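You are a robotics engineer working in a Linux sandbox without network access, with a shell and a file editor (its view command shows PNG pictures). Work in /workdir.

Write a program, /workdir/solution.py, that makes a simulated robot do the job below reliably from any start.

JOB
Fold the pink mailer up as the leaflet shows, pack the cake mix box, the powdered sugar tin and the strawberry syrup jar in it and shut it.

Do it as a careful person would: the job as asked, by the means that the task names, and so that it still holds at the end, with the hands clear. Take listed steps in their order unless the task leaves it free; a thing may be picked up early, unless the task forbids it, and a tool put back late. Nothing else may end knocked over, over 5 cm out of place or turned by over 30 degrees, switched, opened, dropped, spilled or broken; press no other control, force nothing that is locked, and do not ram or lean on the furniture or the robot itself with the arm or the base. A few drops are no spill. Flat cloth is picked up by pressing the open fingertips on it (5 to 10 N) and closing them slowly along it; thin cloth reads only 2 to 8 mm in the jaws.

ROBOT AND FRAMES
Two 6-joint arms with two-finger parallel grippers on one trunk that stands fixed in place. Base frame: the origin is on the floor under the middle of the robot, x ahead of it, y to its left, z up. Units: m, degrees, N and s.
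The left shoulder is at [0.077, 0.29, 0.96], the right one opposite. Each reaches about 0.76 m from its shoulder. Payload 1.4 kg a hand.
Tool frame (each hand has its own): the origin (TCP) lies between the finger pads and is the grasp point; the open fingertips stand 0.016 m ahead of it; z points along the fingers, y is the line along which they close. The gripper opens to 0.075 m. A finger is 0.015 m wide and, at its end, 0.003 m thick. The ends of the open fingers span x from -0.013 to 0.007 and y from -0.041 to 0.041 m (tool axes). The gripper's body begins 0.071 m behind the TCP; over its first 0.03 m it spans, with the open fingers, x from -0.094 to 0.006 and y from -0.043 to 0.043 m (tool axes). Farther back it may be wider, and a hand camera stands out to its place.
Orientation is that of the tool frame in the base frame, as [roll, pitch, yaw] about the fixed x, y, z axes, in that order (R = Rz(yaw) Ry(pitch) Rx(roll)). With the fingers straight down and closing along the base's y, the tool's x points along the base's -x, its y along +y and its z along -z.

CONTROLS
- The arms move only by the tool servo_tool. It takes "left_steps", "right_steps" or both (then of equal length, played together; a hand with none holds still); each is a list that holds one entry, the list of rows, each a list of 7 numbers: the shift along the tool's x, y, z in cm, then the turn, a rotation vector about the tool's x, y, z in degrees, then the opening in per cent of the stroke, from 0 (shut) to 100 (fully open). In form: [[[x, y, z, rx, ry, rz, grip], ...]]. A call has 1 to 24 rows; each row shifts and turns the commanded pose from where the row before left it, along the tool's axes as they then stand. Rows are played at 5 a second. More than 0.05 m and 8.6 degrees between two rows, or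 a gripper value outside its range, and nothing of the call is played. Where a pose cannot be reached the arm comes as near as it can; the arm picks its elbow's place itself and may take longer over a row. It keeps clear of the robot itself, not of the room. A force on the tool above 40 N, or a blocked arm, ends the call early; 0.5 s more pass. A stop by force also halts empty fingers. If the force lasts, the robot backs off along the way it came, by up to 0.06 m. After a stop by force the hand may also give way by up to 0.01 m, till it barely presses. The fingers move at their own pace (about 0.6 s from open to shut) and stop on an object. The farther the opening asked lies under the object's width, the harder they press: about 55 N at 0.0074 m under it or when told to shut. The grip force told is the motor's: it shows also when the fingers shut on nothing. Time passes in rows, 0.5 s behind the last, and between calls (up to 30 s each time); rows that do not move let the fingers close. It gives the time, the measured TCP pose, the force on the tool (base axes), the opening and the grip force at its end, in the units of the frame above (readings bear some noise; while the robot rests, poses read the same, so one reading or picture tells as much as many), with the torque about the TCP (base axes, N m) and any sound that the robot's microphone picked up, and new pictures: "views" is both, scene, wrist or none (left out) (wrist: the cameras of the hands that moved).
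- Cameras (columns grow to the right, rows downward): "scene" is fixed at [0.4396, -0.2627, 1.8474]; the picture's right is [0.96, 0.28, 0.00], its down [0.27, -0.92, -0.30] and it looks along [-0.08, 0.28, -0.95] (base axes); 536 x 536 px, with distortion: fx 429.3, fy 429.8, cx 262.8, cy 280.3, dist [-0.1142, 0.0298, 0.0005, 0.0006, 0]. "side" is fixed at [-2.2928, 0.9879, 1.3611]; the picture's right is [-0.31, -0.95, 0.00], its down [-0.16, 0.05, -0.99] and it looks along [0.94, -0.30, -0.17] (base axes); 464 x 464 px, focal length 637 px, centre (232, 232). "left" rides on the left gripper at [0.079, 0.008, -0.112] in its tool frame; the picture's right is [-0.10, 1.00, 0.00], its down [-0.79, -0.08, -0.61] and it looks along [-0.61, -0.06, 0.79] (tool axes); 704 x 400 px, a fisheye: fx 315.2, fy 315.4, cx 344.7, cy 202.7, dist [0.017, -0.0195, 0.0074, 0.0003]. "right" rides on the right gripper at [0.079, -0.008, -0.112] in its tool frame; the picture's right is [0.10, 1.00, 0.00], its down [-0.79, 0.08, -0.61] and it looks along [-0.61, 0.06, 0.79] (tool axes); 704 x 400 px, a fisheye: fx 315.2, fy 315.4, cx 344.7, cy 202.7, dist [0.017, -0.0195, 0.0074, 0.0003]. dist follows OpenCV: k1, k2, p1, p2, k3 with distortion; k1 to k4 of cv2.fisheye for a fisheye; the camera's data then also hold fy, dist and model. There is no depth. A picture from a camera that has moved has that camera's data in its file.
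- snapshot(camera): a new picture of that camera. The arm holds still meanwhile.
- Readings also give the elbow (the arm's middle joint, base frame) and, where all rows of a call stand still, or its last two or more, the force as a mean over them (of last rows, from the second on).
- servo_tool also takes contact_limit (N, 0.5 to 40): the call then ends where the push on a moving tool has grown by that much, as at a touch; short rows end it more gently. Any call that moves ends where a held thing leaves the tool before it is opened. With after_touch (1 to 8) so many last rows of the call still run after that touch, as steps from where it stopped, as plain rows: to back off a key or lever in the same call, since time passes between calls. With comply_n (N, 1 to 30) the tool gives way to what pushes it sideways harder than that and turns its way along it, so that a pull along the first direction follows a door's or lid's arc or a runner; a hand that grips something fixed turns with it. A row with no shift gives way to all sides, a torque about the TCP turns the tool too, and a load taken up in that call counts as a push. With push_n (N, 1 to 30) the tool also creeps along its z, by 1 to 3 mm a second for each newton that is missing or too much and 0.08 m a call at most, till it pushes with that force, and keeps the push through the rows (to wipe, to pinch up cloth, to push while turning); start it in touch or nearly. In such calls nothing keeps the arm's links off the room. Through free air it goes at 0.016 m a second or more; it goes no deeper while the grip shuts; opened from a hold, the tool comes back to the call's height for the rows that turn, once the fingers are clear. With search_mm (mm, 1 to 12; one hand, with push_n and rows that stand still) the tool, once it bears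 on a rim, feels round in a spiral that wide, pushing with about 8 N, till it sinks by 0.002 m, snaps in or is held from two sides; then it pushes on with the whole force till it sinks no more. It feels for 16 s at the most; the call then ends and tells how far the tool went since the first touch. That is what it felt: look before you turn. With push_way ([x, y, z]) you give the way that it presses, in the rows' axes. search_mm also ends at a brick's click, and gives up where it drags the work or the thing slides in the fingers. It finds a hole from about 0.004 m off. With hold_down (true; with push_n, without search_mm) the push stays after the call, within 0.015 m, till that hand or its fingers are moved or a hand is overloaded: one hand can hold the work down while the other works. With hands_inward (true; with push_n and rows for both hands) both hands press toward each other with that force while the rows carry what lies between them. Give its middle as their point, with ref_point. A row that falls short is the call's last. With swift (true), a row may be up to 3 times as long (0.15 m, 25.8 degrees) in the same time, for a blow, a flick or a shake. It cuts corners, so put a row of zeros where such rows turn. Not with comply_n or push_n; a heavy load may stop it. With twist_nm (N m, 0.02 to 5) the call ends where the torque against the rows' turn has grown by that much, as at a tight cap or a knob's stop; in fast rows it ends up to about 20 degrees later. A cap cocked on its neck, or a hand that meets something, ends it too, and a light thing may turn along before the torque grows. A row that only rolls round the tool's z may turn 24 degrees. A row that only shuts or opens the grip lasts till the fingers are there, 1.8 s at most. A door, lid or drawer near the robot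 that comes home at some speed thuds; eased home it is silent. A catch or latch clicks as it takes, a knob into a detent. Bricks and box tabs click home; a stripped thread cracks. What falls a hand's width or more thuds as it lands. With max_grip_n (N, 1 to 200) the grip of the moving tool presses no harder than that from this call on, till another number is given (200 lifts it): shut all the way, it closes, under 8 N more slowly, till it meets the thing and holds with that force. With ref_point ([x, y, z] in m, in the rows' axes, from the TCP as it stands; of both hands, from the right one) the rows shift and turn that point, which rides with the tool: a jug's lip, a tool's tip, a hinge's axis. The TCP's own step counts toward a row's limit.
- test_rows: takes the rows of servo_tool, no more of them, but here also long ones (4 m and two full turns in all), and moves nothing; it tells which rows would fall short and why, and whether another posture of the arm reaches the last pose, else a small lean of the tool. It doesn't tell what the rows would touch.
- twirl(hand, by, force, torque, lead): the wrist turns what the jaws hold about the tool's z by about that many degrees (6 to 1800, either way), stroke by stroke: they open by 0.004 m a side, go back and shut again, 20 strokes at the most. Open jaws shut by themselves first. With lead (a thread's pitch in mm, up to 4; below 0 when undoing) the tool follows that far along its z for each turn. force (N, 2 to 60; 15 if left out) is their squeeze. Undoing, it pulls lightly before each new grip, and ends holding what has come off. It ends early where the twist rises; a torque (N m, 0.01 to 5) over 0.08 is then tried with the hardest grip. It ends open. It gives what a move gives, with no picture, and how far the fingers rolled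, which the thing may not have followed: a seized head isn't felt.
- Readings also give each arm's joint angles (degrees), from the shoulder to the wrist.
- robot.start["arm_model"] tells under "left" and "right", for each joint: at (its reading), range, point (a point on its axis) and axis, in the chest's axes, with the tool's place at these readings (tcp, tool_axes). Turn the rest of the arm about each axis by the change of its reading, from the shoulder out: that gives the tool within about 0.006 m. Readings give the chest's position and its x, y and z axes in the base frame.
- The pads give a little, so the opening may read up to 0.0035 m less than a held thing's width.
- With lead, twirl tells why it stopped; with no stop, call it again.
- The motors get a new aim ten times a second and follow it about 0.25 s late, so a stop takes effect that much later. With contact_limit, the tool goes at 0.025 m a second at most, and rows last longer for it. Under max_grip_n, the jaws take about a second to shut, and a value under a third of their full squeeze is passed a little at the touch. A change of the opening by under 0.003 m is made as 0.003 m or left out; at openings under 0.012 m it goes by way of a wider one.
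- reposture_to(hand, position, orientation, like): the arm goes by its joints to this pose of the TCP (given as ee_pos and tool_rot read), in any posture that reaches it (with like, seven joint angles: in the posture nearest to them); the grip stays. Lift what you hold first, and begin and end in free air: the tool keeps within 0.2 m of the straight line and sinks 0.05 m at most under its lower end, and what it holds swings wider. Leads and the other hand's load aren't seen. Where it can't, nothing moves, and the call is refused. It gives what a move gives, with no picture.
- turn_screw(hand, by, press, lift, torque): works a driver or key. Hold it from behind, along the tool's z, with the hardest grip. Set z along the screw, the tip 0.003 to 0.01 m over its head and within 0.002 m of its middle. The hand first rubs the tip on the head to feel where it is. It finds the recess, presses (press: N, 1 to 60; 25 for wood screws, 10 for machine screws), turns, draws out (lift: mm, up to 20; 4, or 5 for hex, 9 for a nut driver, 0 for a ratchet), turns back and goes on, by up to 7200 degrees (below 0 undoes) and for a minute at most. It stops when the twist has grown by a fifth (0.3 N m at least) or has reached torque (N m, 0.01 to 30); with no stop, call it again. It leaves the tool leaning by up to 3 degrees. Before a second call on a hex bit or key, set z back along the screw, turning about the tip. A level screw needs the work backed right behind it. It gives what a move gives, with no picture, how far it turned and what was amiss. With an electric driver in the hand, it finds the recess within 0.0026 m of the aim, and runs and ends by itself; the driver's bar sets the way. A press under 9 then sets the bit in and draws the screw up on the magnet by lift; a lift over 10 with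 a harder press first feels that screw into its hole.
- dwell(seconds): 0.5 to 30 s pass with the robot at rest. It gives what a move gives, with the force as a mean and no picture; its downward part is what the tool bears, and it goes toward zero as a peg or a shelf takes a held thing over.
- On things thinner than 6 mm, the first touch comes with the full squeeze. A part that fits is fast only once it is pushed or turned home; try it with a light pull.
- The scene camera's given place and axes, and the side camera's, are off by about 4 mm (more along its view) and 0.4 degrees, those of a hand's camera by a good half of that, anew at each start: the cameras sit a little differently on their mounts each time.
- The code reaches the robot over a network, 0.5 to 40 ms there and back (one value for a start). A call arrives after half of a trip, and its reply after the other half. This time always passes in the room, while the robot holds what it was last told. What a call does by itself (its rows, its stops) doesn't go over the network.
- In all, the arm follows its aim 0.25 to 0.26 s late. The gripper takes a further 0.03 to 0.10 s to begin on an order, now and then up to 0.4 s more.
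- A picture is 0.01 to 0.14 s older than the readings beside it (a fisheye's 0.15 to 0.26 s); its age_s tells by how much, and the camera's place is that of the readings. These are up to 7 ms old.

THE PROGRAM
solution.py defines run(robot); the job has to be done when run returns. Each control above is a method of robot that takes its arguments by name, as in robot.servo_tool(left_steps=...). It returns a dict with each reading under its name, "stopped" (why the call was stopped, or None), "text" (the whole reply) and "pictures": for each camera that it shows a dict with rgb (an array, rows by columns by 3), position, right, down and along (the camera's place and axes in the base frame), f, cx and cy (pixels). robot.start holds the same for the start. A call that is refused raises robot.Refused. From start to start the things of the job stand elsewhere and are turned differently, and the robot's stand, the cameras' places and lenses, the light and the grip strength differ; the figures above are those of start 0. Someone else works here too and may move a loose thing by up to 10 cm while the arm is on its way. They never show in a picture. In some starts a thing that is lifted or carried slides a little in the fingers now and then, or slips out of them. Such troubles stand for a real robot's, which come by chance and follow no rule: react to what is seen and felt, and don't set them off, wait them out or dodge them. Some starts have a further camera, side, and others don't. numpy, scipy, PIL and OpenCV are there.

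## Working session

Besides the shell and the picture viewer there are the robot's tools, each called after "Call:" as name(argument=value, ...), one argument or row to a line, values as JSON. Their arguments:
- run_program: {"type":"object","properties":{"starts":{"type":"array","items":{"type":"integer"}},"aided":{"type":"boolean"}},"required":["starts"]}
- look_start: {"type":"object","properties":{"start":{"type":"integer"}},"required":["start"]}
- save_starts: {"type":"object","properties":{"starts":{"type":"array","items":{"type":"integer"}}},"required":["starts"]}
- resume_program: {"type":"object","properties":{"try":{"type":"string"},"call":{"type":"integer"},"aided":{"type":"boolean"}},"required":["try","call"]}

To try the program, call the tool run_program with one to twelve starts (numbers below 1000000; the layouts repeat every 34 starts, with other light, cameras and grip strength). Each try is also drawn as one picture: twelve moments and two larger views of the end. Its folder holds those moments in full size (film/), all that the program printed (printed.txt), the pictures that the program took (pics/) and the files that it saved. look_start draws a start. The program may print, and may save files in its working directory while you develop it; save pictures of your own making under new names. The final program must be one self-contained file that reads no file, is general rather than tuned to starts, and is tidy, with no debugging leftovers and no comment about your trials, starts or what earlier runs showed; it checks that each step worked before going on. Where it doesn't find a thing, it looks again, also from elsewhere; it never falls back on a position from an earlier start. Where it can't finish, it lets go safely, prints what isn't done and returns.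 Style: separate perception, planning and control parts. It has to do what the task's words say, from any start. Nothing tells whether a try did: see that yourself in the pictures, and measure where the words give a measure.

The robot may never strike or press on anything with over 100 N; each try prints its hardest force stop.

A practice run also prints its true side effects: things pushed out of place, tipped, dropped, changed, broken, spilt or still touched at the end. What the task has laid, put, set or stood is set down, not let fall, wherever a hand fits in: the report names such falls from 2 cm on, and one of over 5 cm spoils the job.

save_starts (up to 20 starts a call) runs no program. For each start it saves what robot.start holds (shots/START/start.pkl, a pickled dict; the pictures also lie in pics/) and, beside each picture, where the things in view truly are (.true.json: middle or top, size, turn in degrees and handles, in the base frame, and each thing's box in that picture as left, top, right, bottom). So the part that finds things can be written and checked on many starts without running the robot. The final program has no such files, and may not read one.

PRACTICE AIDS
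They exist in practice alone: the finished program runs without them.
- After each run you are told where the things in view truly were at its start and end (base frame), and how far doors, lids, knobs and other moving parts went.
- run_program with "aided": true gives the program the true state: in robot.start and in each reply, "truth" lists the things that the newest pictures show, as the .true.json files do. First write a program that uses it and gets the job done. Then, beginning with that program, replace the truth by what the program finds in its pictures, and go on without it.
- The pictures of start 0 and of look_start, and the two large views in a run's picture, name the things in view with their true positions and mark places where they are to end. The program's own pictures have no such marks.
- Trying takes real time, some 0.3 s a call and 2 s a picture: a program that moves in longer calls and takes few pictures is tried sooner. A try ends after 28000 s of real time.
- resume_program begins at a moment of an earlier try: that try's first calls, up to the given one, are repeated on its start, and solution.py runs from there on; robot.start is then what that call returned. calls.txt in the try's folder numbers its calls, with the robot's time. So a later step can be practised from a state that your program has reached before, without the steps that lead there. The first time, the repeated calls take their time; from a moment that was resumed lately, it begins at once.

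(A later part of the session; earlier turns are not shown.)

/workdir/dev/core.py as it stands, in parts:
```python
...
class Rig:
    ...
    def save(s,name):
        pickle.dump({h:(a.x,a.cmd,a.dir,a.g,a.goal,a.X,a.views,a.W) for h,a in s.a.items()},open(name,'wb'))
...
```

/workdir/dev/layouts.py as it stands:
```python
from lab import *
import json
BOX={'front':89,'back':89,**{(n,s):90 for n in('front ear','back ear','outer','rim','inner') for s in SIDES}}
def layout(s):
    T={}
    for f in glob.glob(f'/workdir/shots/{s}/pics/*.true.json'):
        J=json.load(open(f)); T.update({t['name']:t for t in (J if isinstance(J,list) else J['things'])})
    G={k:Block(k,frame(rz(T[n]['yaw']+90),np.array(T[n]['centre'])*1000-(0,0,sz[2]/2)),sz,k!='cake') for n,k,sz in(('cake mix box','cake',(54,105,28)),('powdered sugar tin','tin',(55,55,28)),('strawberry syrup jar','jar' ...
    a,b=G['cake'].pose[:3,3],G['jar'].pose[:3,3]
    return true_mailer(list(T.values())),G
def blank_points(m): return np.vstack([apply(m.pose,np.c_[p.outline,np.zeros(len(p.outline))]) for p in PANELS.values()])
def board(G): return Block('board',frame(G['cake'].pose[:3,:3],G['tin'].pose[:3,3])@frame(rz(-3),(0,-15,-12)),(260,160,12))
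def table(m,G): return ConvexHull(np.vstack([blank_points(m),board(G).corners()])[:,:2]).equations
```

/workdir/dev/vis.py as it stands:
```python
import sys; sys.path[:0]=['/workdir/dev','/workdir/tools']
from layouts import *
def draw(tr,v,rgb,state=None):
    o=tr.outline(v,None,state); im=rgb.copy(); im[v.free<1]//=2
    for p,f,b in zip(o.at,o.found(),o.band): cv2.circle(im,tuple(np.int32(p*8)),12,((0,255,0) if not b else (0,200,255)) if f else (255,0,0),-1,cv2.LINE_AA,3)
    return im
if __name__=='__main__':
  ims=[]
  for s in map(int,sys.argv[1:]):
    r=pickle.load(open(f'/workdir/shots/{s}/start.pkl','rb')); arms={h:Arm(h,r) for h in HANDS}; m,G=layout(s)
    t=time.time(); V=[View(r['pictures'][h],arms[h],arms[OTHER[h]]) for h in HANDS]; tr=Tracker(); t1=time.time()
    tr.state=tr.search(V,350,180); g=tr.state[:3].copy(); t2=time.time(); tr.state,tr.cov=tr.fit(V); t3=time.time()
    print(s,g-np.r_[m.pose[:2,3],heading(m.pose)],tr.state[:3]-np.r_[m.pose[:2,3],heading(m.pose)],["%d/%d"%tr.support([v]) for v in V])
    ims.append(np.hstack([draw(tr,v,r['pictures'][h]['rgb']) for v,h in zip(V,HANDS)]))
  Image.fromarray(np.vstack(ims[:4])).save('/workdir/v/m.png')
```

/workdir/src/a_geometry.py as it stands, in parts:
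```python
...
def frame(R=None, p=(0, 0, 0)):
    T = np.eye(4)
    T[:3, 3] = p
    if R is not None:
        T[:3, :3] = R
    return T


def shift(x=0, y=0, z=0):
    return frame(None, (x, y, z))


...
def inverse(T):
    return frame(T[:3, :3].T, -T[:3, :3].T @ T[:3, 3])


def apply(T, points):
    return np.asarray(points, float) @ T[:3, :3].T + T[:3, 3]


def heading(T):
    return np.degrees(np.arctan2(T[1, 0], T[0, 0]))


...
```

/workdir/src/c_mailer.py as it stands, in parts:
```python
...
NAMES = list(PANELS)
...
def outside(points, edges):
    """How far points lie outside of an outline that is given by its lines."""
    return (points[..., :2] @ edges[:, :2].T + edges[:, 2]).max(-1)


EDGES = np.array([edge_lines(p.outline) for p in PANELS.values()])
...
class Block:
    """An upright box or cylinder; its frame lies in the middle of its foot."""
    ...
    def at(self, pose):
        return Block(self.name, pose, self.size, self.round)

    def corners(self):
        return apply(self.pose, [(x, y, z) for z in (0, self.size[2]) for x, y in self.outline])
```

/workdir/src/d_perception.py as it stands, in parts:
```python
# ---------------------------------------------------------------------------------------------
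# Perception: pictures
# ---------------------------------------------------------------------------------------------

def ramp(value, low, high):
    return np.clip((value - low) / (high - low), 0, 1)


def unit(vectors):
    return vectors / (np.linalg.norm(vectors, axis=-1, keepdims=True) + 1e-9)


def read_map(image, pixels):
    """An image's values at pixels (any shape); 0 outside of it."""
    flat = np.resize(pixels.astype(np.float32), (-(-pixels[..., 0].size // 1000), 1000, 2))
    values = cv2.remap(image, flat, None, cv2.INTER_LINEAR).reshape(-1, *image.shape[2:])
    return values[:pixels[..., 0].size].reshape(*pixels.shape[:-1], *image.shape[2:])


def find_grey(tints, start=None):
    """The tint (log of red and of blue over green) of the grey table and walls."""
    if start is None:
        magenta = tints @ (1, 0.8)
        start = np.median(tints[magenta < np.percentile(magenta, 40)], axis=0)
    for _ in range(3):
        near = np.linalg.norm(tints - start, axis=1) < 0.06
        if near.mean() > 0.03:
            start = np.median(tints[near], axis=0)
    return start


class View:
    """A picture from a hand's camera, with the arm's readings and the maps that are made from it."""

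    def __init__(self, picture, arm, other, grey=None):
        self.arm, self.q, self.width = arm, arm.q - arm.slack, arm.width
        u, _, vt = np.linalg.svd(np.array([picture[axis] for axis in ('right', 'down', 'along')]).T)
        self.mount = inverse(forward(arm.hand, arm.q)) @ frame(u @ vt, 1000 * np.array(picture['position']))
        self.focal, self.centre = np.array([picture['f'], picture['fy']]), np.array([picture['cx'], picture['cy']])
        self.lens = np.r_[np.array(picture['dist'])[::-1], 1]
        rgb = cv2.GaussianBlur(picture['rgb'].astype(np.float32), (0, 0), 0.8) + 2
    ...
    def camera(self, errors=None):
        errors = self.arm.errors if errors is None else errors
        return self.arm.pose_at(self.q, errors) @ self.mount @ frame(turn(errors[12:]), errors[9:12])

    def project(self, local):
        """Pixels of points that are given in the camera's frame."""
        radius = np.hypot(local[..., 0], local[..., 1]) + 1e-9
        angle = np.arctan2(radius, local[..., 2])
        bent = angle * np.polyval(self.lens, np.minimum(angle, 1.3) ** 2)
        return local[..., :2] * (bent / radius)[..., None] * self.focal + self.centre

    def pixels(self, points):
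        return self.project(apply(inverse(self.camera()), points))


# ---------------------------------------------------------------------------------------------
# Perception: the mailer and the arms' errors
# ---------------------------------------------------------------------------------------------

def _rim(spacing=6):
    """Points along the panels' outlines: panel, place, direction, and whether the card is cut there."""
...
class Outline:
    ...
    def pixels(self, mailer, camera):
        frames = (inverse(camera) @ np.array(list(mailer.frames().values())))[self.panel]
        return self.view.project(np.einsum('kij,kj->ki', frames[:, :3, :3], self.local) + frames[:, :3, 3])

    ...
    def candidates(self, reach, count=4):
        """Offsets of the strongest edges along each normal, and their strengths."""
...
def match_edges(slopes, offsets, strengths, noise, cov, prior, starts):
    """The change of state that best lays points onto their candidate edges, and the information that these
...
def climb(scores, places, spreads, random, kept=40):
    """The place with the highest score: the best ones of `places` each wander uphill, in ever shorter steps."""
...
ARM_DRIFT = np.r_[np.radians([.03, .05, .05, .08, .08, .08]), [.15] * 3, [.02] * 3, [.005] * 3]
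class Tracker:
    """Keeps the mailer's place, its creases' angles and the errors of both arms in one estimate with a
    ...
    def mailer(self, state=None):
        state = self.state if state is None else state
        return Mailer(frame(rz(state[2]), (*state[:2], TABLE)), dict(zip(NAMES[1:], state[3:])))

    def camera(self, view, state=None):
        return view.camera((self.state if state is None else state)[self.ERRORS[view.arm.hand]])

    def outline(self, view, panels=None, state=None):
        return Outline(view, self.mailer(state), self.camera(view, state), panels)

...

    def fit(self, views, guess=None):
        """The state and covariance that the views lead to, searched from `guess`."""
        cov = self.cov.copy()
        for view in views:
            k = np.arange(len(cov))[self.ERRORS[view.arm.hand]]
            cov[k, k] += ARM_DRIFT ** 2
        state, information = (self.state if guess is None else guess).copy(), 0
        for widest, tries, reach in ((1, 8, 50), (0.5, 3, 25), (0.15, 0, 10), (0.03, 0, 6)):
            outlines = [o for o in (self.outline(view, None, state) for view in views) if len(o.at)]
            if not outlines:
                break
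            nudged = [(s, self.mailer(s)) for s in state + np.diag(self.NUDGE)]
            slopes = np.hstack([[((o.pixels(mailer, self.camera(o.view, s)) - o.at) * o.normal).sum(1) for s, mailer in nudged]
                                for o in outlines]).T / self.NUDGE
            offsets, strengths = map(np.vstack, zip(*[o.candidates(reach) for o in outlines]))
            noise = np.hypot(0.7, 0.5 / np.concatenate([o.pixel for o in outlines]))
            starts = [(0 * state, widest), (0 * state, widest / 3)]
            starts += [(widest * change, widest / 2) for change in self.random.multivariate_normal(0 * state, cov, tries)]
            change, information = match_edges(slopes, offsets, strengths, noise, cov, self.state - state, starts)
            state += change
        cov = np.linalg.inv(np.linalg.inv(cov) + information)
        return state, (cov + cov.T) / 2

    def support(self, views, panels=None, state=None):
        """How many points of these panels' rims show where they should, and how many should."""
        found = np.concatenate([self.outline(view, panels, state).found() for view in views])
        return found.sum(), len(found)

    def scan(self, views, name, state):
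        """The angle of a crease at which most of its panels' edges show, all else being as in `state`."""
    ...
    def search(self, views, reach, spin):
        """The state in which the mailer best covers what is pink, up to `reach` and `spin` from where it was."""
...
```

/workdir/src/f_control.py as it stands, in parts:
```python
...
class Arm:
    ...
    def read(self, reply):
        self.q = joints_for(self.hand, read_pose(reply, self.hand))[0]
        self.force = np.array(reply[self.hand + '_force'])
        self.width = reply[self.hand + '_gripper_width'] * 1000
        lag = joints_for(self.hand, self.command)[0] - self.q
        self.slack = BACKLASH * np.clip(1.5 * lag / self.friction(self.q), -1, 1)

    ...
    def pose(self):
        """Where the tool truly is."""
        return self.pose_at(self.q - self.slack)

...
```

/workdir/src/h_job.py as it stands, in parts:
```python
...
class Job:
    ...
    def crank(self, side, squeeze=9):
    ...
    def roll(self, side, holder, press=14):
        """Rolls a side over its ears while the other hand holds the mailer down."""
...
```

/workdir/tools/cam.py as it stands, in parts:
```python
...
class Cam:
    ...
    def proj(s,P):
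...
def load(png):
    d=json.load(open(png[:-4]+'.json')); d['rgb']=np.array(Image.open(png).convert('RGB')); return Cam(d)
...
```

```bash
cd /workdir; cat > tools/fshow.py <<'E'
import pickle,sys
R={**pickle.load(open('/tmp/fmap_0.pkl','rb')),**pickle.load(open('/tmp/fmap_1.pkl','rb'))}
for grp in sys.argv[1:]:
    ph=int(grp[0]); keys=grp[2:].split(','); Y=sorted({g[1] for p,g in R if p==ph}); A=sorted({g[2] for p,g in R if p==ph})
    print(grp,'yaw',A,'y',Y)
    for x in sorted({g[0] for p,g in R if p==ph}):
        print(' ',x,' | '.join(''.join((lambda v:'.' if v<=0 else str(min(9,int(v*10))))(min(R[ph,(x,y,a)].get(k,-1) for k in keys)) for y in Y) for a in A))
E
python3 tools/fshow.py 1:in1,in-1 1:fr 1:sc 1:cr 1:pb1 1:sb1 1:pb-1,sb-1 1:fe1 1:fe-1 1:ck-1 1:ro1 1:ck1 1:ro-1 2:k1,be-1,r-1 2:k-1,be1,r1 2:w1,w-1 2:lid
```

```text
1:in1,in-1 yaw [-100, -90, -80, -70, -60, -50] y [0, 50, 100, 150, 200]
  340 99999 | 99999 | 99999 | 77789 | 77777 | .....
  370 99999 | 99999 | 99999 | 99999 | 77777 | 77777
  400 99999 | 99999 | 99999 | 99999 | 89997 | 7777.
  430 99999 | 99999 | 99979 | 99972 | 89991 | 889..
1:fr yaw [-100, -90, -80, -70, -60, -50] y [0, 50, 100, 150, 200]
  340 ..... | ..... | ..022 | 67887 | 99999 | 99999
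  370 72477 | 55666 | 78888 | 99999 | 99999 | 99999
  400 97888 | 77888 | 98999 | 99999 | 99999 | 99999
  430 77788 | 77788 | 77888 | 99999 | 99999 | 99999
1:sc yaw [-100, -90, -80, -70, -60, -50] y [0, 50, 100, 150, 200]
  340 ..... | ..... | ..... | 73... | 88875 | 88887
  370 66888 | ..111 | 66666 | 87776 | 88877 | 8888.
  400 77888 | 77788 | 77777 | 87776 | 88883 | 8883.
  430 78887 | 77787 | 77776 | 8877. | 8887. | 888..
1:cr yaw [-100, -90, -80, -70, -60, -50] y [0, 50, 100, 150, 200]
  340 ..... | ..... | ..... | 99... | 56699 | ..559
  370 99666 | ..99. | 99999 | 69999 | 66699 | 3266.
  400 99666 | 99966 | 09696 | 69999 | 66669 | 366..
  430 96666 | 99966 | 39699 | 6699. | 6669. | 366..
1:pb1 yaw [-100, -90, -80, -70, -60, -50] y [0, 50, 100, 150, 200]
  340 79999 | 77999 | 97999 | 97999 | 97999 | 99999
  370 76999 | 76999 | 76299 | 93.99 | 9.799 | 9.799
  400 6..99 | 6..99 | 6..99 | 7...9 | 7.4.9 | ...79
  430 6..99 | ....9 | ....9 | ..... | ..... | .....
1:sb1 yaw [-100, -90, -80, -70, -60, -50] y [0, 50, 100, 150, 200]
  340 99983 | 9983. | 9883. | 9883. | 8833. | 8333.
  370 9983. | 9883. | 8833. | 8833. | 873.. | 333..
  400 9883. | 8833. | 883.. | 833.. | 333.. | 33...
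  430 883.. | 833.. | 833.. | 333.. | 33... | .....
1:pb-1,sb-1 yaw [-100, -90, -80, -70, -60, -50] y [0, 50, 100, 150, 200]
  340 99888 | 79999 | 78889 | 78888 | 78888 | 88888
  370 79988 | 78999 | 78888 | 77888 | 77888 | 77888
  400 67987 | 68898 | 67888 | 67888 | 67787 | 77787
  430 .7777 | .7787 | 67886 | 67787 | 66783 | 66775
1:fe1 yaw [-100, -90, -80, -70, -60, -50] y [0, 50, 100, 150, 200]
  340 77877 | 88788 | 88888 | 88888 | 88887 | 88876
  370 77888 | 88788 | 88888 | 88888 | 88887 | 88877
  400 88888 | 88888 | 88888 | 88887 | 88877 | 88773
  430 88888 | 88888 | 88888 | 88877 | 88773 | 8773.
1:fe-1 yaw [-100, -90, -80, -70, -60, -50] y [0, 50, 100, 150, 200]
  340 88888 | 88888 | 77777 | .0011 | ..... | .....
  370 88888 | 88888 | 78888 | 87788 | 67776 | 44444
  400 88888 | 88888 | 88888 | 88788 | 78888 | 77788
  430 88888 | 88888 | 88888 | 88888 | 88888 | 77887
1:ck-1 yaw [-100, -90, -80, -70, -60, -50] y [0, 50, 100, 150, 200]
  340 02333 | ..... | ..... | ..... | ..... | .....
  370 .0112 | 02233 | ..... | ..... | ..... | .....
  400 ..000 | .0011 | 12222 | 0.... | ..... | .....
  430 ..... | ....0 | .0000 | 12222 | 3320. | 21...
1:ro1 yaw [-100, -90, -80, -70, -60, -50] y [0, 50, 100, 150, 200]
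  340 ..... | ..... | ..... | ..... | ..... | .....
  370 13455 | 66666 | 66666 | ..... | ..... | .....
  400 66666 | 66666 | 66666 | 66666 | 666.. | .5...
  430 ..666 | 66666 | 66666 | 66666 | 66666 | .....
1:ck1 yaw [-100, -90, -80, -70, -60, -50] y [0, 50, 100, 150, 200]
  340 ..... | ..... | 0.... | ..... | ..... | .....
  370 ..... | 00... | ..... | ..... | ..... | .....
  400 10... | ..... | ..... | ..... | ..... | .....
  430 ..... | ..... | ..... | ..... | ..... | .....
1:ro-1 yaw [-100, -90, -80, -70, -60, -50] y [0, 50, 100, 150, 200]
  340 ..... | ..... | ..... | ..... | ..... | .....
  370 6666. | 666.. | 10... | ..... | ..... | .....
  400 666.. | 66... | 6.... | ..... | ..... | .....
  430 66... | 6.... | ..... | ..... | ..... | .....
2:k1,be-1,r-1 yaw [-100, -90, -80, -70] y [-50, 0, 50, 100, 150]
  370 55555 | 55555 | 30... | .....
  400 55555 | 55555 | 55555 | .....
  430 55555 | 55555 | 55555 | 33332
2:k-1,be1,r1 yaw [-100, -90, -80, -70] y [-50, 0, 50, 100, 150]
  370 .0333 | 55555 | 55555 | 55555
  400 55555 | 55555 | 55555 | 55555
  430 55555 | 55555 | 55555 | 55555
2:w1,w-1 yaw [-100, -90, -80, -70] y [-50, 0, 50, 100, 150]
  370 88888 | 99998 | 88888 | 88888
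  400 88884 | 99988 | 88888 | .....
  430 888.. | 88888 | 88888 | .....
2:lid yaw [-100, -90, -80, -70] y [-50, 0, 50, 100, 150]
  370 6775. | 66688 | 7768. | .....
  400 .42.. | 86886 | 24... | .....
  430 ..... | 7576. | ..... | .....
```

```bash
cd /workdir
cat > /tmp/g.py <<'E'
import sys; sys.path[:0]=['/workdir/dev','/workdir/tools']
from vis import *
tiles=[]
for s in range(34):
    r=pickle.load(open(f'/workdir/shots/{s}/start.pkl','rb')); arms={h:Arm(h,r) for h in HANDS}; m,G=layout(s)
    v=View(r['pictures']['right'],arms['right'],arms['left']); u=np.int32(v.pixels(G['tin'].pose[:3,3]))
    if 90<u[0]<610 and 70<u[1]<330 and v.free[u[1],u[0]]: tiles.append(cv2.resize(np.uint8(np.clip(v.rgb[u[1]-70:u[1]+70,u[0]-90:u[0]+90]*190,0,255)),None,fx=2,fy=2))
print(len(tiles)); tiles=tiles[:12]
while len(tiles)%4: tiles.append(tiles[0]*0)
Image.fromarray(np.vstack([np.hstack(tiles[k:k+4]) for k in range(0,len(tiles),4)])).save('/workdir/v/m.png')
E
python3 /tmp/g.py
```

```text
12
```

View /workdir/v/m.png

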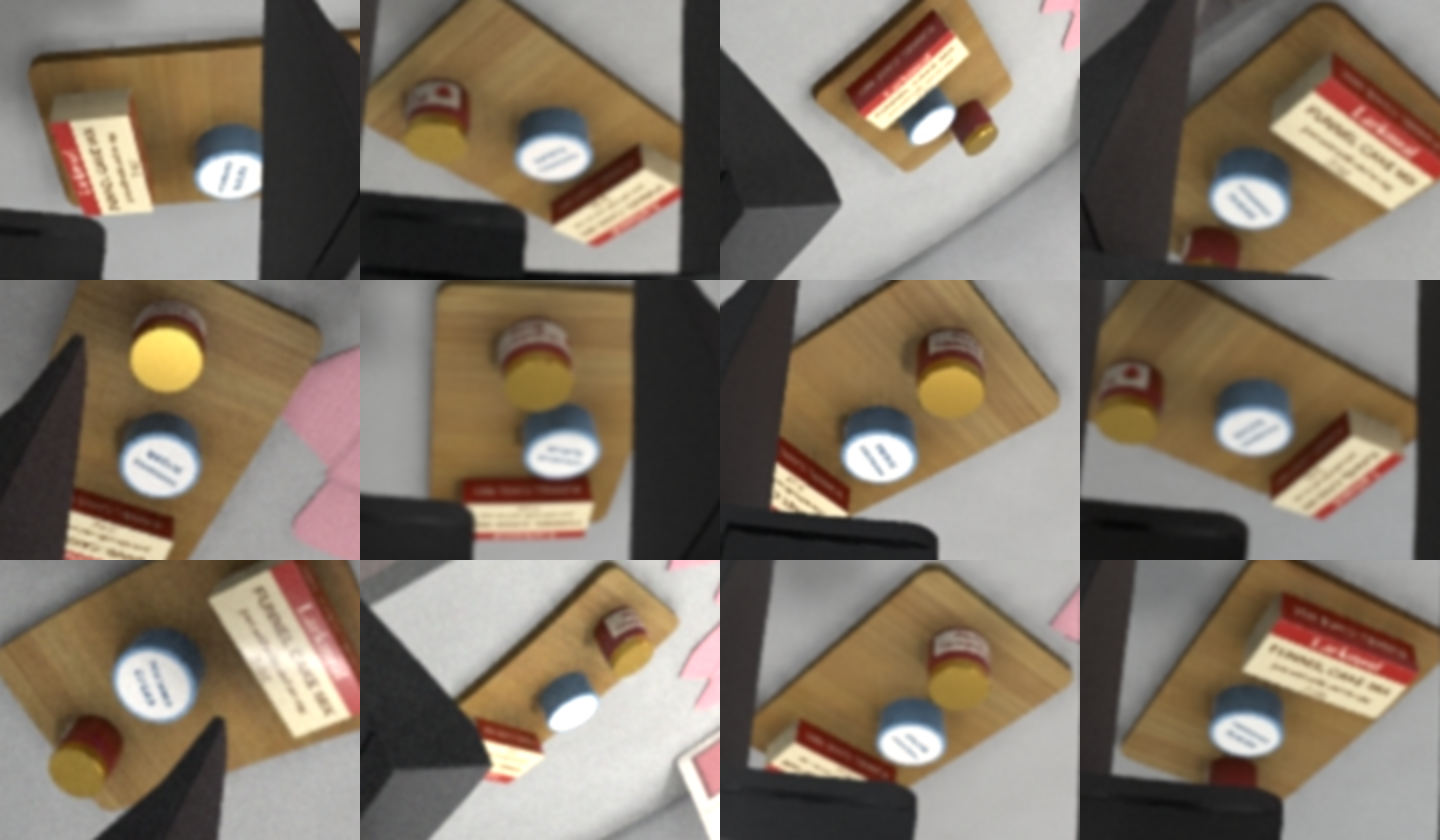

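```bash
cd /workdir; cat > /tmp/g.py <<'E'
import sys; sys.path[:0]=['/workdir/dev','/workdir/tools']
from vis import *
im=np.zeros((700,700,3),np.uint8)+255
for s in range(34):
  for h in HANDS:
    r=pickle.load(open(f'/workdir/shots/{s}/start.pkl','rb')); arms={h:Arm(h,r) for h in HANDS}; m,G=layout(s)
    v=View(r['pictures'][h],arms[h],arms[OTHER[h]]); u=np.int32(v.pixels(G['tin'].pose[:3,3]))
    if 70<u[0]<630 and 50<u[1]<350 and v.free[u[1],u[0]]:
        sl=np.s_[u[1]-50:u[1]+50,u[0]-70:u[0]+70]; L=np.log(v.rgb); g=np.abs(cv2.Sobel(L,-1,1,0)).sum(2)+np.abs(cv2.Sobel(L,-1,0,1)).sum(2)
        k=(v.free[sl]>0)&(g[sl]<1.5); c=v.rgb[sl][k][::3]; t=np.log(c[:,::2]/c[:,1:2])
        x=np.int32((t[:,0]+.8)*250).clip(0,699); y=np.int32((.8-t[:,1])*250).clip(0,699); im[y,x]=np.clip(c*190,0,255)
for a in np.arange(-2,2.1,.5):
    cv2.line(im,(int((a+.8)*250),0),(int((a+.8)*250),699),(0,160,0)); cv2.line(im,(0,int((.8-a)*250)),(699,int((.8-a)*250)),(0,160,0))
    cv2.putText(im,str(a),(int((a+.8)*250),695),0,.4,0); cv2.putText(im,str(a),(0,int((.8-a)*250)),0,.4,0)
Image.fromarray(im).save('/workdir/v/m.png')
E
python3 /tmp/g.py
```

```text
(no output)
```

View /workdir/v/m.png

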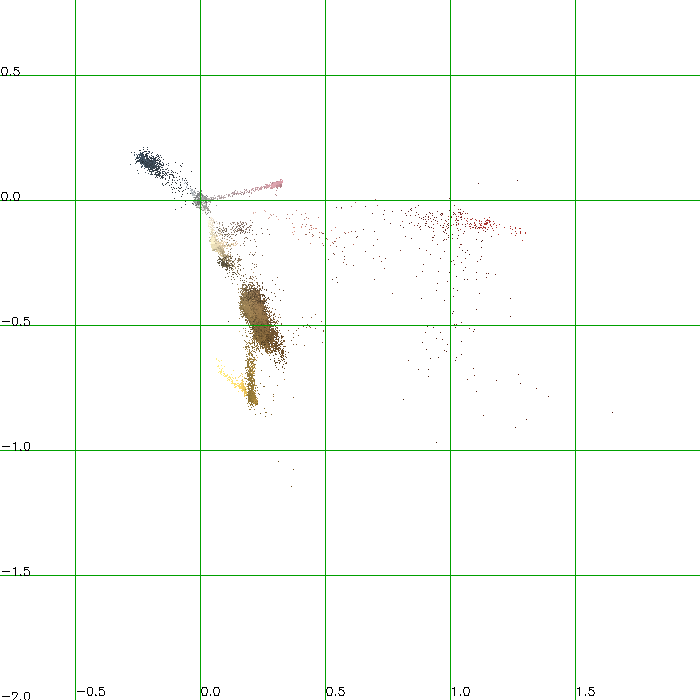

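```bash
cd /workdir; python3 - <<'E'
p='src/d_perception.py'; s=open(p).read()
s=s.replace('''class View:
''','''TINTS = {'white': (0, 0, .07), 'blue': (-.22, .16, .1), 'cream': (.06, -.17, .07), 'wood': (.23, -.47, .13),
         'gold': (.19, -.8, .13), 'red': (1.1, -.1, .38)}        # against the table's grey, and how widely they vary


class View:
''')
s=s.replace('''    def pixels(self, points):
        return self.project(apply(inverse(self.camera()), points))
''','''    def pixels(self, points):
        return self.project(apply(inverse(self.camera()), points))

    def colour(self, name):
        """How well each pixel fits a colour."""
        red, blue, spread = TINTS[name]
        off = np.log(self.rgb[..., ::2] / self.rgb[..., 1:2]) - np.float32([red, blue])
        return np.exp(-0.5 * (off ** 2).sum(-1) / spread ** 2) * self.free
''')
i=s.index("    def fit(self"); j=s.index("    def support(")
s=s[:i]+'''    def fit(self, views, guess, prior, cov):
        """The state and covariance that the views lead to from a prior, searched from `guess`."""
        state, information = guess.copy(), 0
        for widest, tries, reach in ((1, 8, 50), (0.5, 3, 25), (0.15, 0, 10), (0.03, 0, 6)):
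            outlines = [o for o in (self.outline(view, None, state) for view in views) if len(o.at)]
            if not outlines:
                break
            nudged = [(s, self.mailer(s)) for s in state + np.diag(self.NUDGE)]
            slopes = np.hstack([[((o.pixels(mailer, self.camera(o.view, s)) - o.at) * o.normal).sum(1) for s, mailer in nudged]
                                for o in outlines]).T / self.NUDGE
            offsets, strengths = map(np.vstack, zip(*[o.candidates(reach) for o in outlines]))
            noise = np.hypot(0.7, 0.5 / np.concatenate([o.pixel for o in outlines]))
            starts = [(0 * state, widest), (0 * state, widest / 3)]
            starts += [(widest * change, widest / 2) for change in self.random.multivariate_normal(0 * state, cov, tries)]
            change, information = match_edges(slopes, offsets, strengths, noise, cov, prior - state, starts)
            state += change
        cov = np.linalg.inv(np.linalg.inv(cov) + information)
        return state, (cov + cov.T) / 2

    def correct(self, views, loose=(), reach=130, spin=35):
        """Takes in what the views show, and tells whether the mailer was made out in them. The `loose`
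        creases may stand at any angle; if need be, the mailer is sought up to `reach` and `spin` away."""
        for view in views:
            k = np.arange(len(self.cov))[self.ERRORS[view.arm.hand]]
            self.cov[k, k] += ARM_DRIFT ** 2
        results = []
        for attempt in range(7):
            prior, cov = self.state.copy(), self.cov.copy()
            guess = self.random.multivariate_normal(prior, cov * (attempt > 0))
            if attempt % 2:
                guess = prior = self.search(views[attempt // 2:][:1] or views, reach, spin)
                cov[:3, :3] += np.diag([25, 25, 6]) ** 2
            state, after = self.fit(views, guess, prior, cov)
            for name in loose:
                k, angle = 2 + NAMES.index(name), self.scan(views, name, state)
                if abs(angle - state[k]) > 5:
                    state[k] = prior[k] = angle
                    state, after = self.fit(views, state, prior, cov)
            found, due = np.transpose([self.support([view], None, state) for view in views])
            results.append(((found - 0.55 * due).sum() - 10 * (attempt % 2), ((found + 8) / (due + 8)).min(), found.sum(), state, after))
            _, share, count, state, after = max(results, key=lambda r: r[0])
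            if count > 40 and share > (0.85 if attempt < 2 else 0.75):
                break
        if count > 30 and share > 0.62:
            self.state, self.cov = state, after
            return True
        return False

'''+s[j:]
s+='''

# ---------------------------------------------------------------------------------------------
# Perception: the goods, their board and the leaflet
# ---------------------------------------------------------------------------------------------

def marks_of(block):
    """What a thing looks like: (colour, weight, points, their normals), in its own frame."""
    x, y, height = block.size
    top = np.array(list(product(np.linspace(-.4, .4, 5) * x, np.linspace(-.4, .4, 7) * y, [height])))
    top = top[outside(top, block.edges) < -4]
    rim, normals = block.ring(height)
    around, up = rim + 8 * normals, np.array([[0, 0, 1.]])

    def sides(*heights):
        return np.vstack([block.ring(z)[0] for z in heights]), np.vstack([normals] * len(heights))

    return {'board': [('wood', 1.4, top, up), ('wood', 1, rim - 8 * normals, up), ('wood', -1.2, around, up)],
            'tin': [('white', 0.5, top, up), ('blue', 2, *sides(6, 14, 22))],
            'jar': [('gold', 1, top, up), ('gold', -0.5, around, up), ('red', 2, *sides(5, 15, 25))],
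            'cake': [('cream', 1, top[top[:, 0] < 12], up), ('red', 0.6, top[top[:, 0] > 12], up),
                     ('cream', -0.5, around, up), ('red', 0.8, *sides(6, 22))]}[block.name]


def poses_of(places, z):
    return np.array([frame(rz(a), (x, y, z)) for x, y, a in places])


def place_of(pose):
    return np.r_[pose[:2, 3], heading(pose)]


def seen_from(view, poses, points):
    """Points that ride with each of the poses, in a camera's frame."""
    T = inverse(view.camera()) @ poses
    return points @ T[:, :3, :3].transpose(0, 2, 1) + T[:, None, :3, 3]


def find_block(block, views, reach, spin, random):
    """Seeks a thing by its colours round where it was, and then lays its edges onto those in the pictures.
    Gives the thing, and how well the best view shows it there (about 1 if in full)."""
    z, marks = block.pose[2, 3], marks_of(block)
    maps = [{name: cv2.blur(view.colour(name), (3, 3)) for name in {m[0] for m in marks}} for view in views]

    def likeness(places):
        poses, scores = poses_of(places, z), np.zeros((len(views), len(places)))
        for k, view in enumerate(views):
            for name, weight, points, normals in marks:
                local = seen_from(view, poses, points)
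                facing = ((seen_from(view, poses, points + normals) - local) * unit(local)).sum(-1) < -0.15
                scores[k] += weight * (read_map(maps[k][name], view.project(local)) * facing).mean(1) / 1.5
        return scores

    scale = np.array([1, 1, 0 if block.round else 1])
    count = int(np.clip(300 + 60 * reach ** 2 / block.size[0] ** 2 * (1 if block.round else 1 + spin / 30), 0, 6000))
    places = place_of(block.pose) + random.uniform(-1, 1, (count, 3)) * (reach, reach, spin) * scale
    place = climb(lambda p: likeness(p).sum(0), places, np.outer((.3, .12, .05), (block.size[0], block.size[0], 60) * scale), random, 12)
    quality = likeness([place])[:, 0]
    pose = poses_of([place], z)[0]
    sharp = [(view, np.log(view.rgb + 0.08), *edge_pairs(block, view, pose)) for view, q in zip(views, quality) if q > 0.5 * quality.max()]

    def sharpness(places):
        poses, total = poses_of(places, z), 0
        for view, image, one, other in sharp:
            a, b = (view.project(seen_from(view, poses, points)) for points in (one, other))
            step = np.linalg.norm(read_map(image, a) - read_map(image, b), axis=-1)
            total = total + (step / (step + 0.5) * read_map(view.free, a) * read_map(view.free, b)).mean(1)
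        return total + 0.3 * likeness(places).sum(0)

    if sharp:
        places = place + random.normal(0, 2.5, (150, 3)) * scale
        place = climb(sharpness, places, np.outer((1, .5, .25), scale), random, 4)
    return block.at(poses_of([place], z)[0]), quality.max()


def edge_pairs(block, view, pose):
    """Pairs of points that a view shows on the two sides of a thing's edges."""
    eye = apply(inverse(pose), view.camera()[:3, 3])
    pairs = []
    for height in [block.size[2], 0] + [LID_FOOT] * (block.name == 'jar'):
        points, normals = block.ring(height)
        rays = points - eye
        across = unit(np.cross(np.cross(normals, (0, 0, 1)), rays)) * 1.3 * np.linalg.norm(rays, axis=1)[:, None] / view.focal[0]
        shown = ((normals * unit(rays)).sum(1) < -0.1) | (height == block.size[2])
        pairs.append(np.array([points + across, points - across])[:, shown])
    return np.concatenate(pairs, axis=1)


def find_leaflet(views, mailer):
    """A block round the leaflet, which is known by its pink drawings; None if no view shows any."""
    cell = 6
    cells = np.stack(np.meshgrid(np.arange(150, 1000, cell), np.arange(-600, 900, cell), [TABLE], indexing='ij'), -1)[:, :, 0]
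    pink, seen = 0, 0
    for view in views:
        pixels = view.pixels(cells)
        pink = pink + read_map(view.pink * view.free * (view.rgb[..., 1] > 0.35), pixels)
        seen = seen + read_map(view.free, pixels)
    beside = np.min([outside(apply(inverse(mailer.pose), cells), lines) for lines in EDGES], axis=0) > 22
    drawn = cv2.morphologyEx(np.uint8((pink > 0.4 * seen + 0.1) & beside), cv2.MORPH_OPEN, np.ones((3, 3)))
    count, labels = cv2.connectedComponents(cv2.dilate(drawn, np.ones((17, 17))))
    if count < 2:
        return None
    points = cells[(drawn > 0) & (labels == np.bincount(labels[drawn > 0]).argmax())][:, :2]
    return points
'''
open(p,'w').write(s)
p='src/c_mailer.py'; s=open(p).read()
s+='''
    def ring(self, height):
        """Points round the outline at a height, and their outward normals."""
        if self.round:
            turns = np.arange(0, 360, 12)
            normals = np.c_[cos(turns), sin(turns), 0 * turns]
            return normals * self.size / 2 + (0, 0, height), normals
        points = np.vstack([np.linspace(a, b, int(np.sqrt(np.linalg.norm(b - a))) + 2)[1:-1]
                            for a, b in zip(self.outline, np.roll(self.outline, -1, 0))])
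        normals = np.trunc(points / self.size[:2] * 2.001)
        return np.c_[points, np.full(len(points), height)], np.c_[normals, np.zeros(len(points))]


BOARD = Block('board', shift(560, -200, TABLE), (260, 160, 12))
GOODS = [Block('cake', np.eye(4), (54, 105, 28)), Block('tin', np.eye(4), (55, 55, 28), True), Block('jar', np.eye(4), (45, 45, 43), True)]
LID_FOOT = 33       # the height at which the jar's lid begins
'''
open(p,'w').write(s)
E
cat > /tmp/g.py <<'E'
import sys; sys.path[:0]=['/workdir/dev','/workdir/tools']
from vis import *
ims=[]
for s in map(int,sys.argv[1:]):
    r=pickle.load(open(f'/workdir/shots/{s}/start.pkl','rb')); arms={h:Arm(h,r) for h in HANDS}; m,G=layout(s); t=time.time()
    V=[View(r['pictures'][h],arms[h],arms[OTHER[h]]) for h in HANDS]; tr=Tracker(); ok=tr.correct(V,(),350,180)
    for h in HANDS: arms[h].errors=tr.state[tr.ERRORS[h]]
    D=m.pose@inverse(tr.mailer().pose); t1=time.time()
    b,q=find_block(BOARD,V,450,90,tr.random); e=place_of(D@b.pose)-place_of(board(G).pose); e[2]=(e[2]+90)%180-90; o='board %s %.2f'%(vec(e),q); F=[b]
    for g in GOODS:
        g,q=find_block(g.at(b.pose@shift(z=12)),V,200,180,tr.random); F.append(g); e=place_of(D@g.pose)-place_of(G[g.name].pose); e[2]=(e[2]+90)%180-90
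        o+=' %s %s %.2f'%(g.name,vec(e[:3-g.round]),q)
    print(s,ok,vec(place_of(D)),o,'%.1f %.1f'%(t1-t,time.time()-t1)); L=find_leaflet(V,tr.mailer())
    row=[]
    for v,h in zip(V,HANDS):
        im=draw(tr,v,r['pictures'][h]['rgb'])
        for g in F:
            for p in v.pixels(apply(g.pose,g.ring(g.size[2])[0])): cv2.circle(im,tuple(np.int32(p*8)),8,(0,0,255),-1,cv2.LINE_AA,3)
        if L is not None:
            for p in v.pixels(np.c_[L,L[:,0]*0+740]): cv2.circle(im,tuple(np.int32(p*8)),6,(255,255,0),-1,cv2.LINE_AA,3)
        row.append(im)
    ims.append(np.hstack(row))
Image.fromarray(np.vstack(ims[:3])).save('/workdir/v/m.png')
E
python3 /tmp/g.py 21 29 8 1 2 3 4 6 7 9 10 11 12 15 25
```

```text
21 True (0,1,0) board (-289,6,-9) 0.37 cake (-295,-39,76) 0.41 tin (-203,119) 0.35 jar (-376,-67) 0.19 1.1 0.8
29 True (18,6,-3) board (4,-2,0) 0.77 cake (-17,5,2) 0.70 tin (-261,92) 0.35 jar (-3,5) 0.50 0.3 0.7
8 True (3,-4,0) board (-15,-6,-4) 0.21 cake (-50,-35,-30) 0.18 tin (-234,-209) 0.35 jar (-146,105) 0.20 1.0 0.7
1 True (1,6,-2) board (-3,12,1) 0.83 cake (-1,-1,0) 0.81 tin (1,-1) 0.70 jar (-63,173) 0.40 0.8 0.7
2 True (3,5,0) board (6,6,69) 0.08 cake (-215,100,8) 0.10 tin (-237,-79) 0.35 jar (-143,111) 0.06 0.9 0.7
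3 True (9,15,-2) board (-1,-3,1) 0.45 cake (-63,5,4) 0.33 tin (-246,-222) 0.34 jar (-14,-209) 0.13 0.9 0.7
4 True (7,28,-3) board (13,-134,-6) 0.37 cake (-35,-7,3) 0.48 tin (-229,-71) 0.35 jar (33,-216) 0.18 0.9 0.7
6 True (-1,6,-1) board (4,4,-1) 0.56 cake (-107,-142,-9) 0.29 tin (-202,14) 0.35 jar (-1,0) 0.66 0.8 0.7
7 True (4,-13,3) board (-8,11,1) 0.47 cake (0,0,1) 0.68 tin (-150,-85) 0.35 jar (-140,117) 0.37 0.9 0.8
9 True (5,6,0) board (-6,-4,1) 0.81 cake (-2,0,0) 0.81 tin (-205,-193) 0.35 jar (-7,-8) 0.40 0.8 0.7
10 True (9,-7,2) board (-5,4,1) 0.34 cake (3,0,1) 0.87 tin (-167,-178) 0.34 jar (-165,69) 0.40 0.9 0.8
11 True (-5,0,0) board (-6,1,0) 0.81 cake (1,1,1) 0.91 tin (-85,-107) 0.35 jar (0,1) 0.65 0.8 0.7
12 True (8,-2,0) board (3,-3,-1) 0.61 cake (12,57,6) 0.38 tin (-86,-219) 0.35 jar (-2,0) 0.65 0.9 0.7
15 True (15,11,-1) board (2,0,0) 0.77 cake (-8,6,1) 0.68 tin (3,-2) 0.71 jar (1,1) 0.68 0.7 0.7
25 True (-4,5,-1) board (-26,-41,-1) 0.54 cake (-97,-152,-9) 0.25 tin (-158,-30) 0.35 jar (-1,-1) 0.58 0.9 0.7
```

View /workdir/v/m.png

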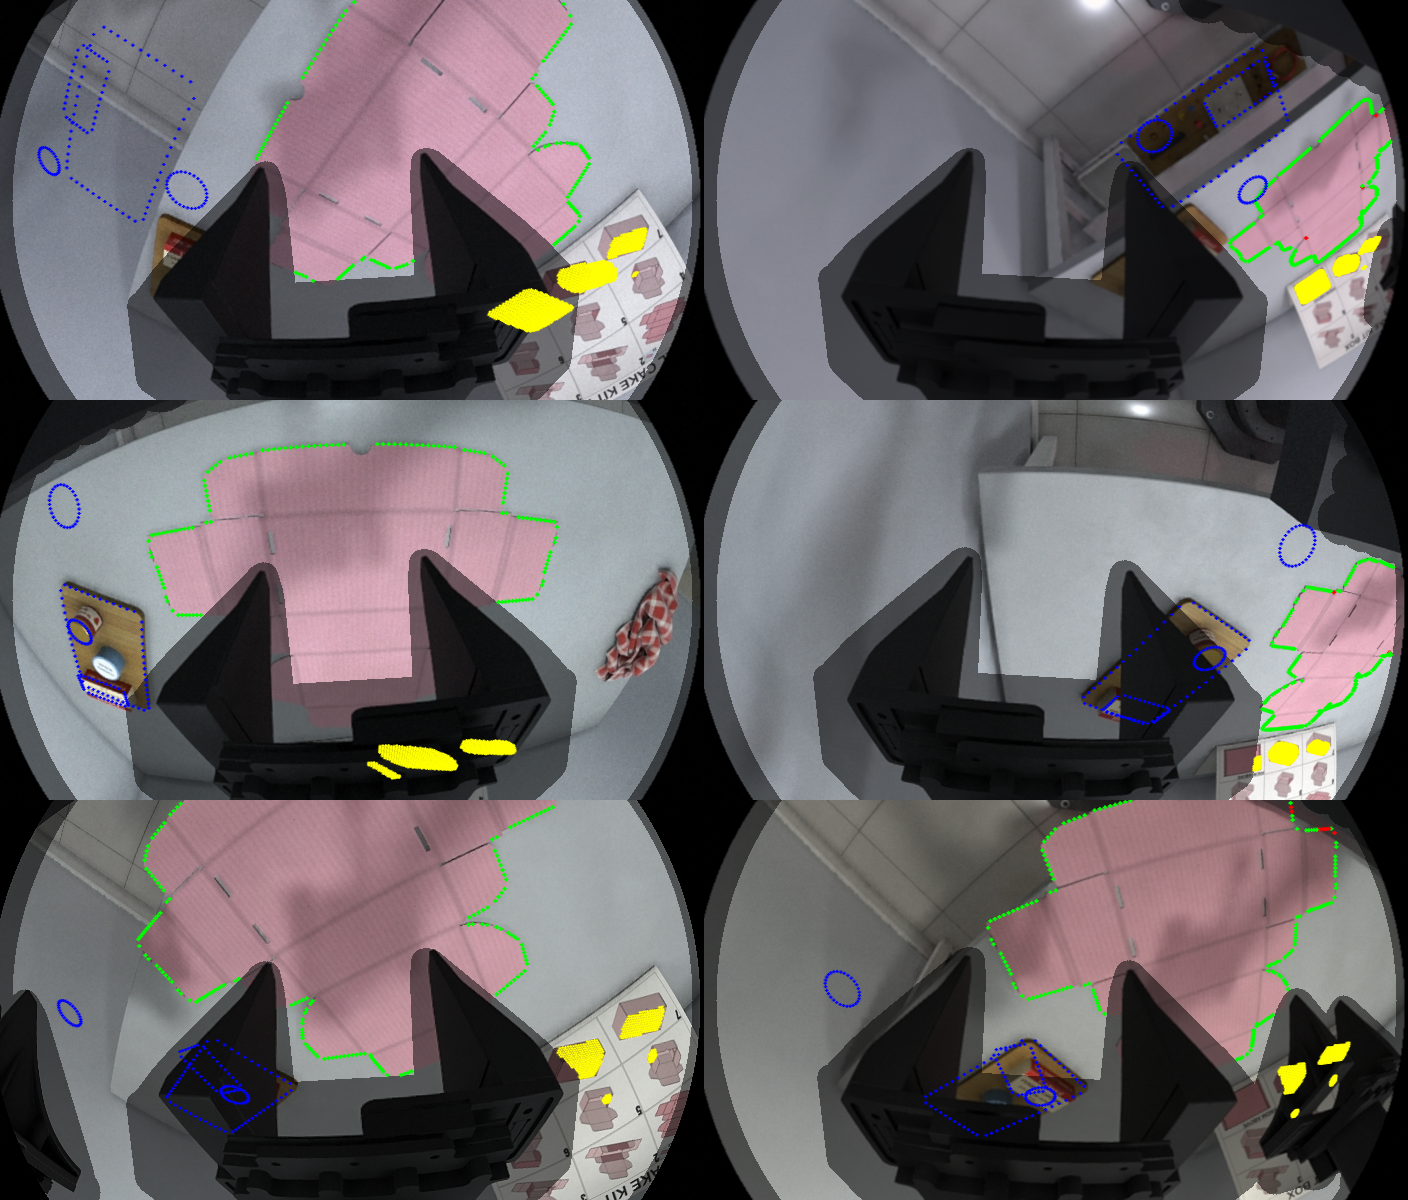

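```bash
cd /workdir; sed -i "s/'tin': \[('white', 0.5, top, up), ('blue', 2/'tin': [('white', 0.5, top, up), ('white', -0.5, around, up), ('blue', 2/" src/d_perception.py; cat > /tmp/leaf.py <<'E'
import sys; sys.path[:0]=['/workdir/dev','/workdir/tools']
from vis import *
import cam
L={}
for s in range(34):
    r=pickle.load(open(f'/workdir/shots/{s}/start.pkl','rb')); arms={h:Arm(h,r) for h in HANDS}; m,G=layout(s)
    V=[View(r['pictures'][h],arms[h],arms[OTHER[h]]) for h in HANDS]; tr=Tracker(); ok=tr.correct(V,(),350,180)
    for h in HANDS: arms[h].errors=tr.state[tr.ERRORS[h]]
    D=m.pose@inverse(tr.mailer().pose); P=find_leaflet(V,tr.mailer()); P=np.zeros((0,2)) if P is None else apply(D,np.c_[P,P[:,0]*0])[:,:2]
    c=cam.Cam(r['pictures']['scene']); v=View.__new__(View); rgb=cv2.GaussianBlur(c.rgb.astype(np.float32),(0,0),.8)+2; b=rgb[::3,::3].reshape(-1,3); b=b[b[:,1]>70]; g=find_grey(np.log(b[:,::2]/b[:,1:2]))
    v.rgb=rgb/np.float32(np.percentile(b,80)*np.exp([g[0],0,g[1]])); red,green,blue=v.rgb.transpose(2,0,1); mg=np.maximum(red-green+.8*(blue-green),0)
    v.pink=ramp(mg/(red+.15),.07,.19)*ramp(blue/green,.92,1)*ramp(red/green,3.2,2.4); v.free=np.ones_like(red); v.pixels=lambda P:c.proj(P/1000)
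    Q=find_leaflet([v],m); L[s]=(P,np.zeros((0,2)) if Q is None else Q); print(s,ok,vec(place_of(D)),len(P),len(L[s][1]),end=' | ')
pickle.dump(L,open('/workdir/dev/leaflets.pkl','wb'))
ims=[]
for s in range(34):
    m,G=layout(s); im=np.zeros((200,300,3),np.uint8)+255; px=lambda P:np.int32(np.c_[(800-P[:,1])/5,(1050-P[:,0])/5])
    for p in PANELS.values(): cv2.polylines(im,[px(apply(m.pose,np.c_[p.outline,np.zeros(len(p.outline))]))],1,(255,120,160))
    for p in PANELS.values(): cv2.polylines(im,[px(apply(frame(rz(-90),(380,100,740)),np.c_[p.outline,np.zeros(len(p.outline))]))],1,(0,200,0))
    for b in [board(G),*G.values()]: cv2.polylines(im,[px(b.corners()[:len(b.outline)])],1,(120,80,0))
    for P,col in zip(L[s],((0,0,255),(255,0,0))):
        for p in px(P): cv2.circle(im,tuple(p),0,col)
    cv2.putText(im,str(s),(3,190),0,.6,0,2); cv2.rectangle(im,(0,0),(299,199),0); ims.append(im)
ims+=[im*0]*2
Image.fromarray(np.vstack([np.hstack(ims[k:k+6]) for k in range(0,36,6)])).save('/workdir/v/m.png')
E
python3 /tmp/leaf.py
```

```text
0 True (8,18,-2) 1281 665 | 1 True (1,6,-2) 251 418 | 2 True (3,5,0) 986 437 | 3 True (9,15,-2) 1294 714 | 4 True (7,28,-3) 1216 415 | 5 True (-3,1,-1) 1549 698 | 6 True (-1,6,-1) 1000 281 | 7 True (4,-13,3) 52 667 | 8 True (3,-4,0) 529 501 | 9 True (5,6,0) 1132 350 | 10 True (9,-7,2) 674 669 | 11 True (-5,0,0) 6 894 | 12 True (8,-2,0) 40 681 | 13 True (0,-3,1) 547 692 | 14 True (2,0,0) 1348 527 | 15 True (15,11,-1) 309 348 | 16 True (8,6,0) 1451 268 | 17 True (-1,7,-1) 1555 215 | 18 True (-2,-4,0) 74 706 | 19 True (4,0,0) 1606 954 | 20 True (0,14,-2) 1774 306 | 21 True (0,1,0) 1446 616 | 22 True (0,6,-1) 0 464 | 23 True (1,-16,2) 430 806 | 24 True (-2,-1,1) 1481 268 | 25 True (-4,5,-1) 1373 366 | 26 True (1,1,0) 42 483 | 27 True (-6,7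,-1) 51 537 | 28 True (-3,8,0) 1356 591 | 29 True (18,6,-3) 888 535 | 30 True (0,-1,0) 699 534 | 31 True (1,-1,0) 305 676 | 32 True (0,-12,1) 873 272 | 33 True (2,0,0) 1471 651 | 
```

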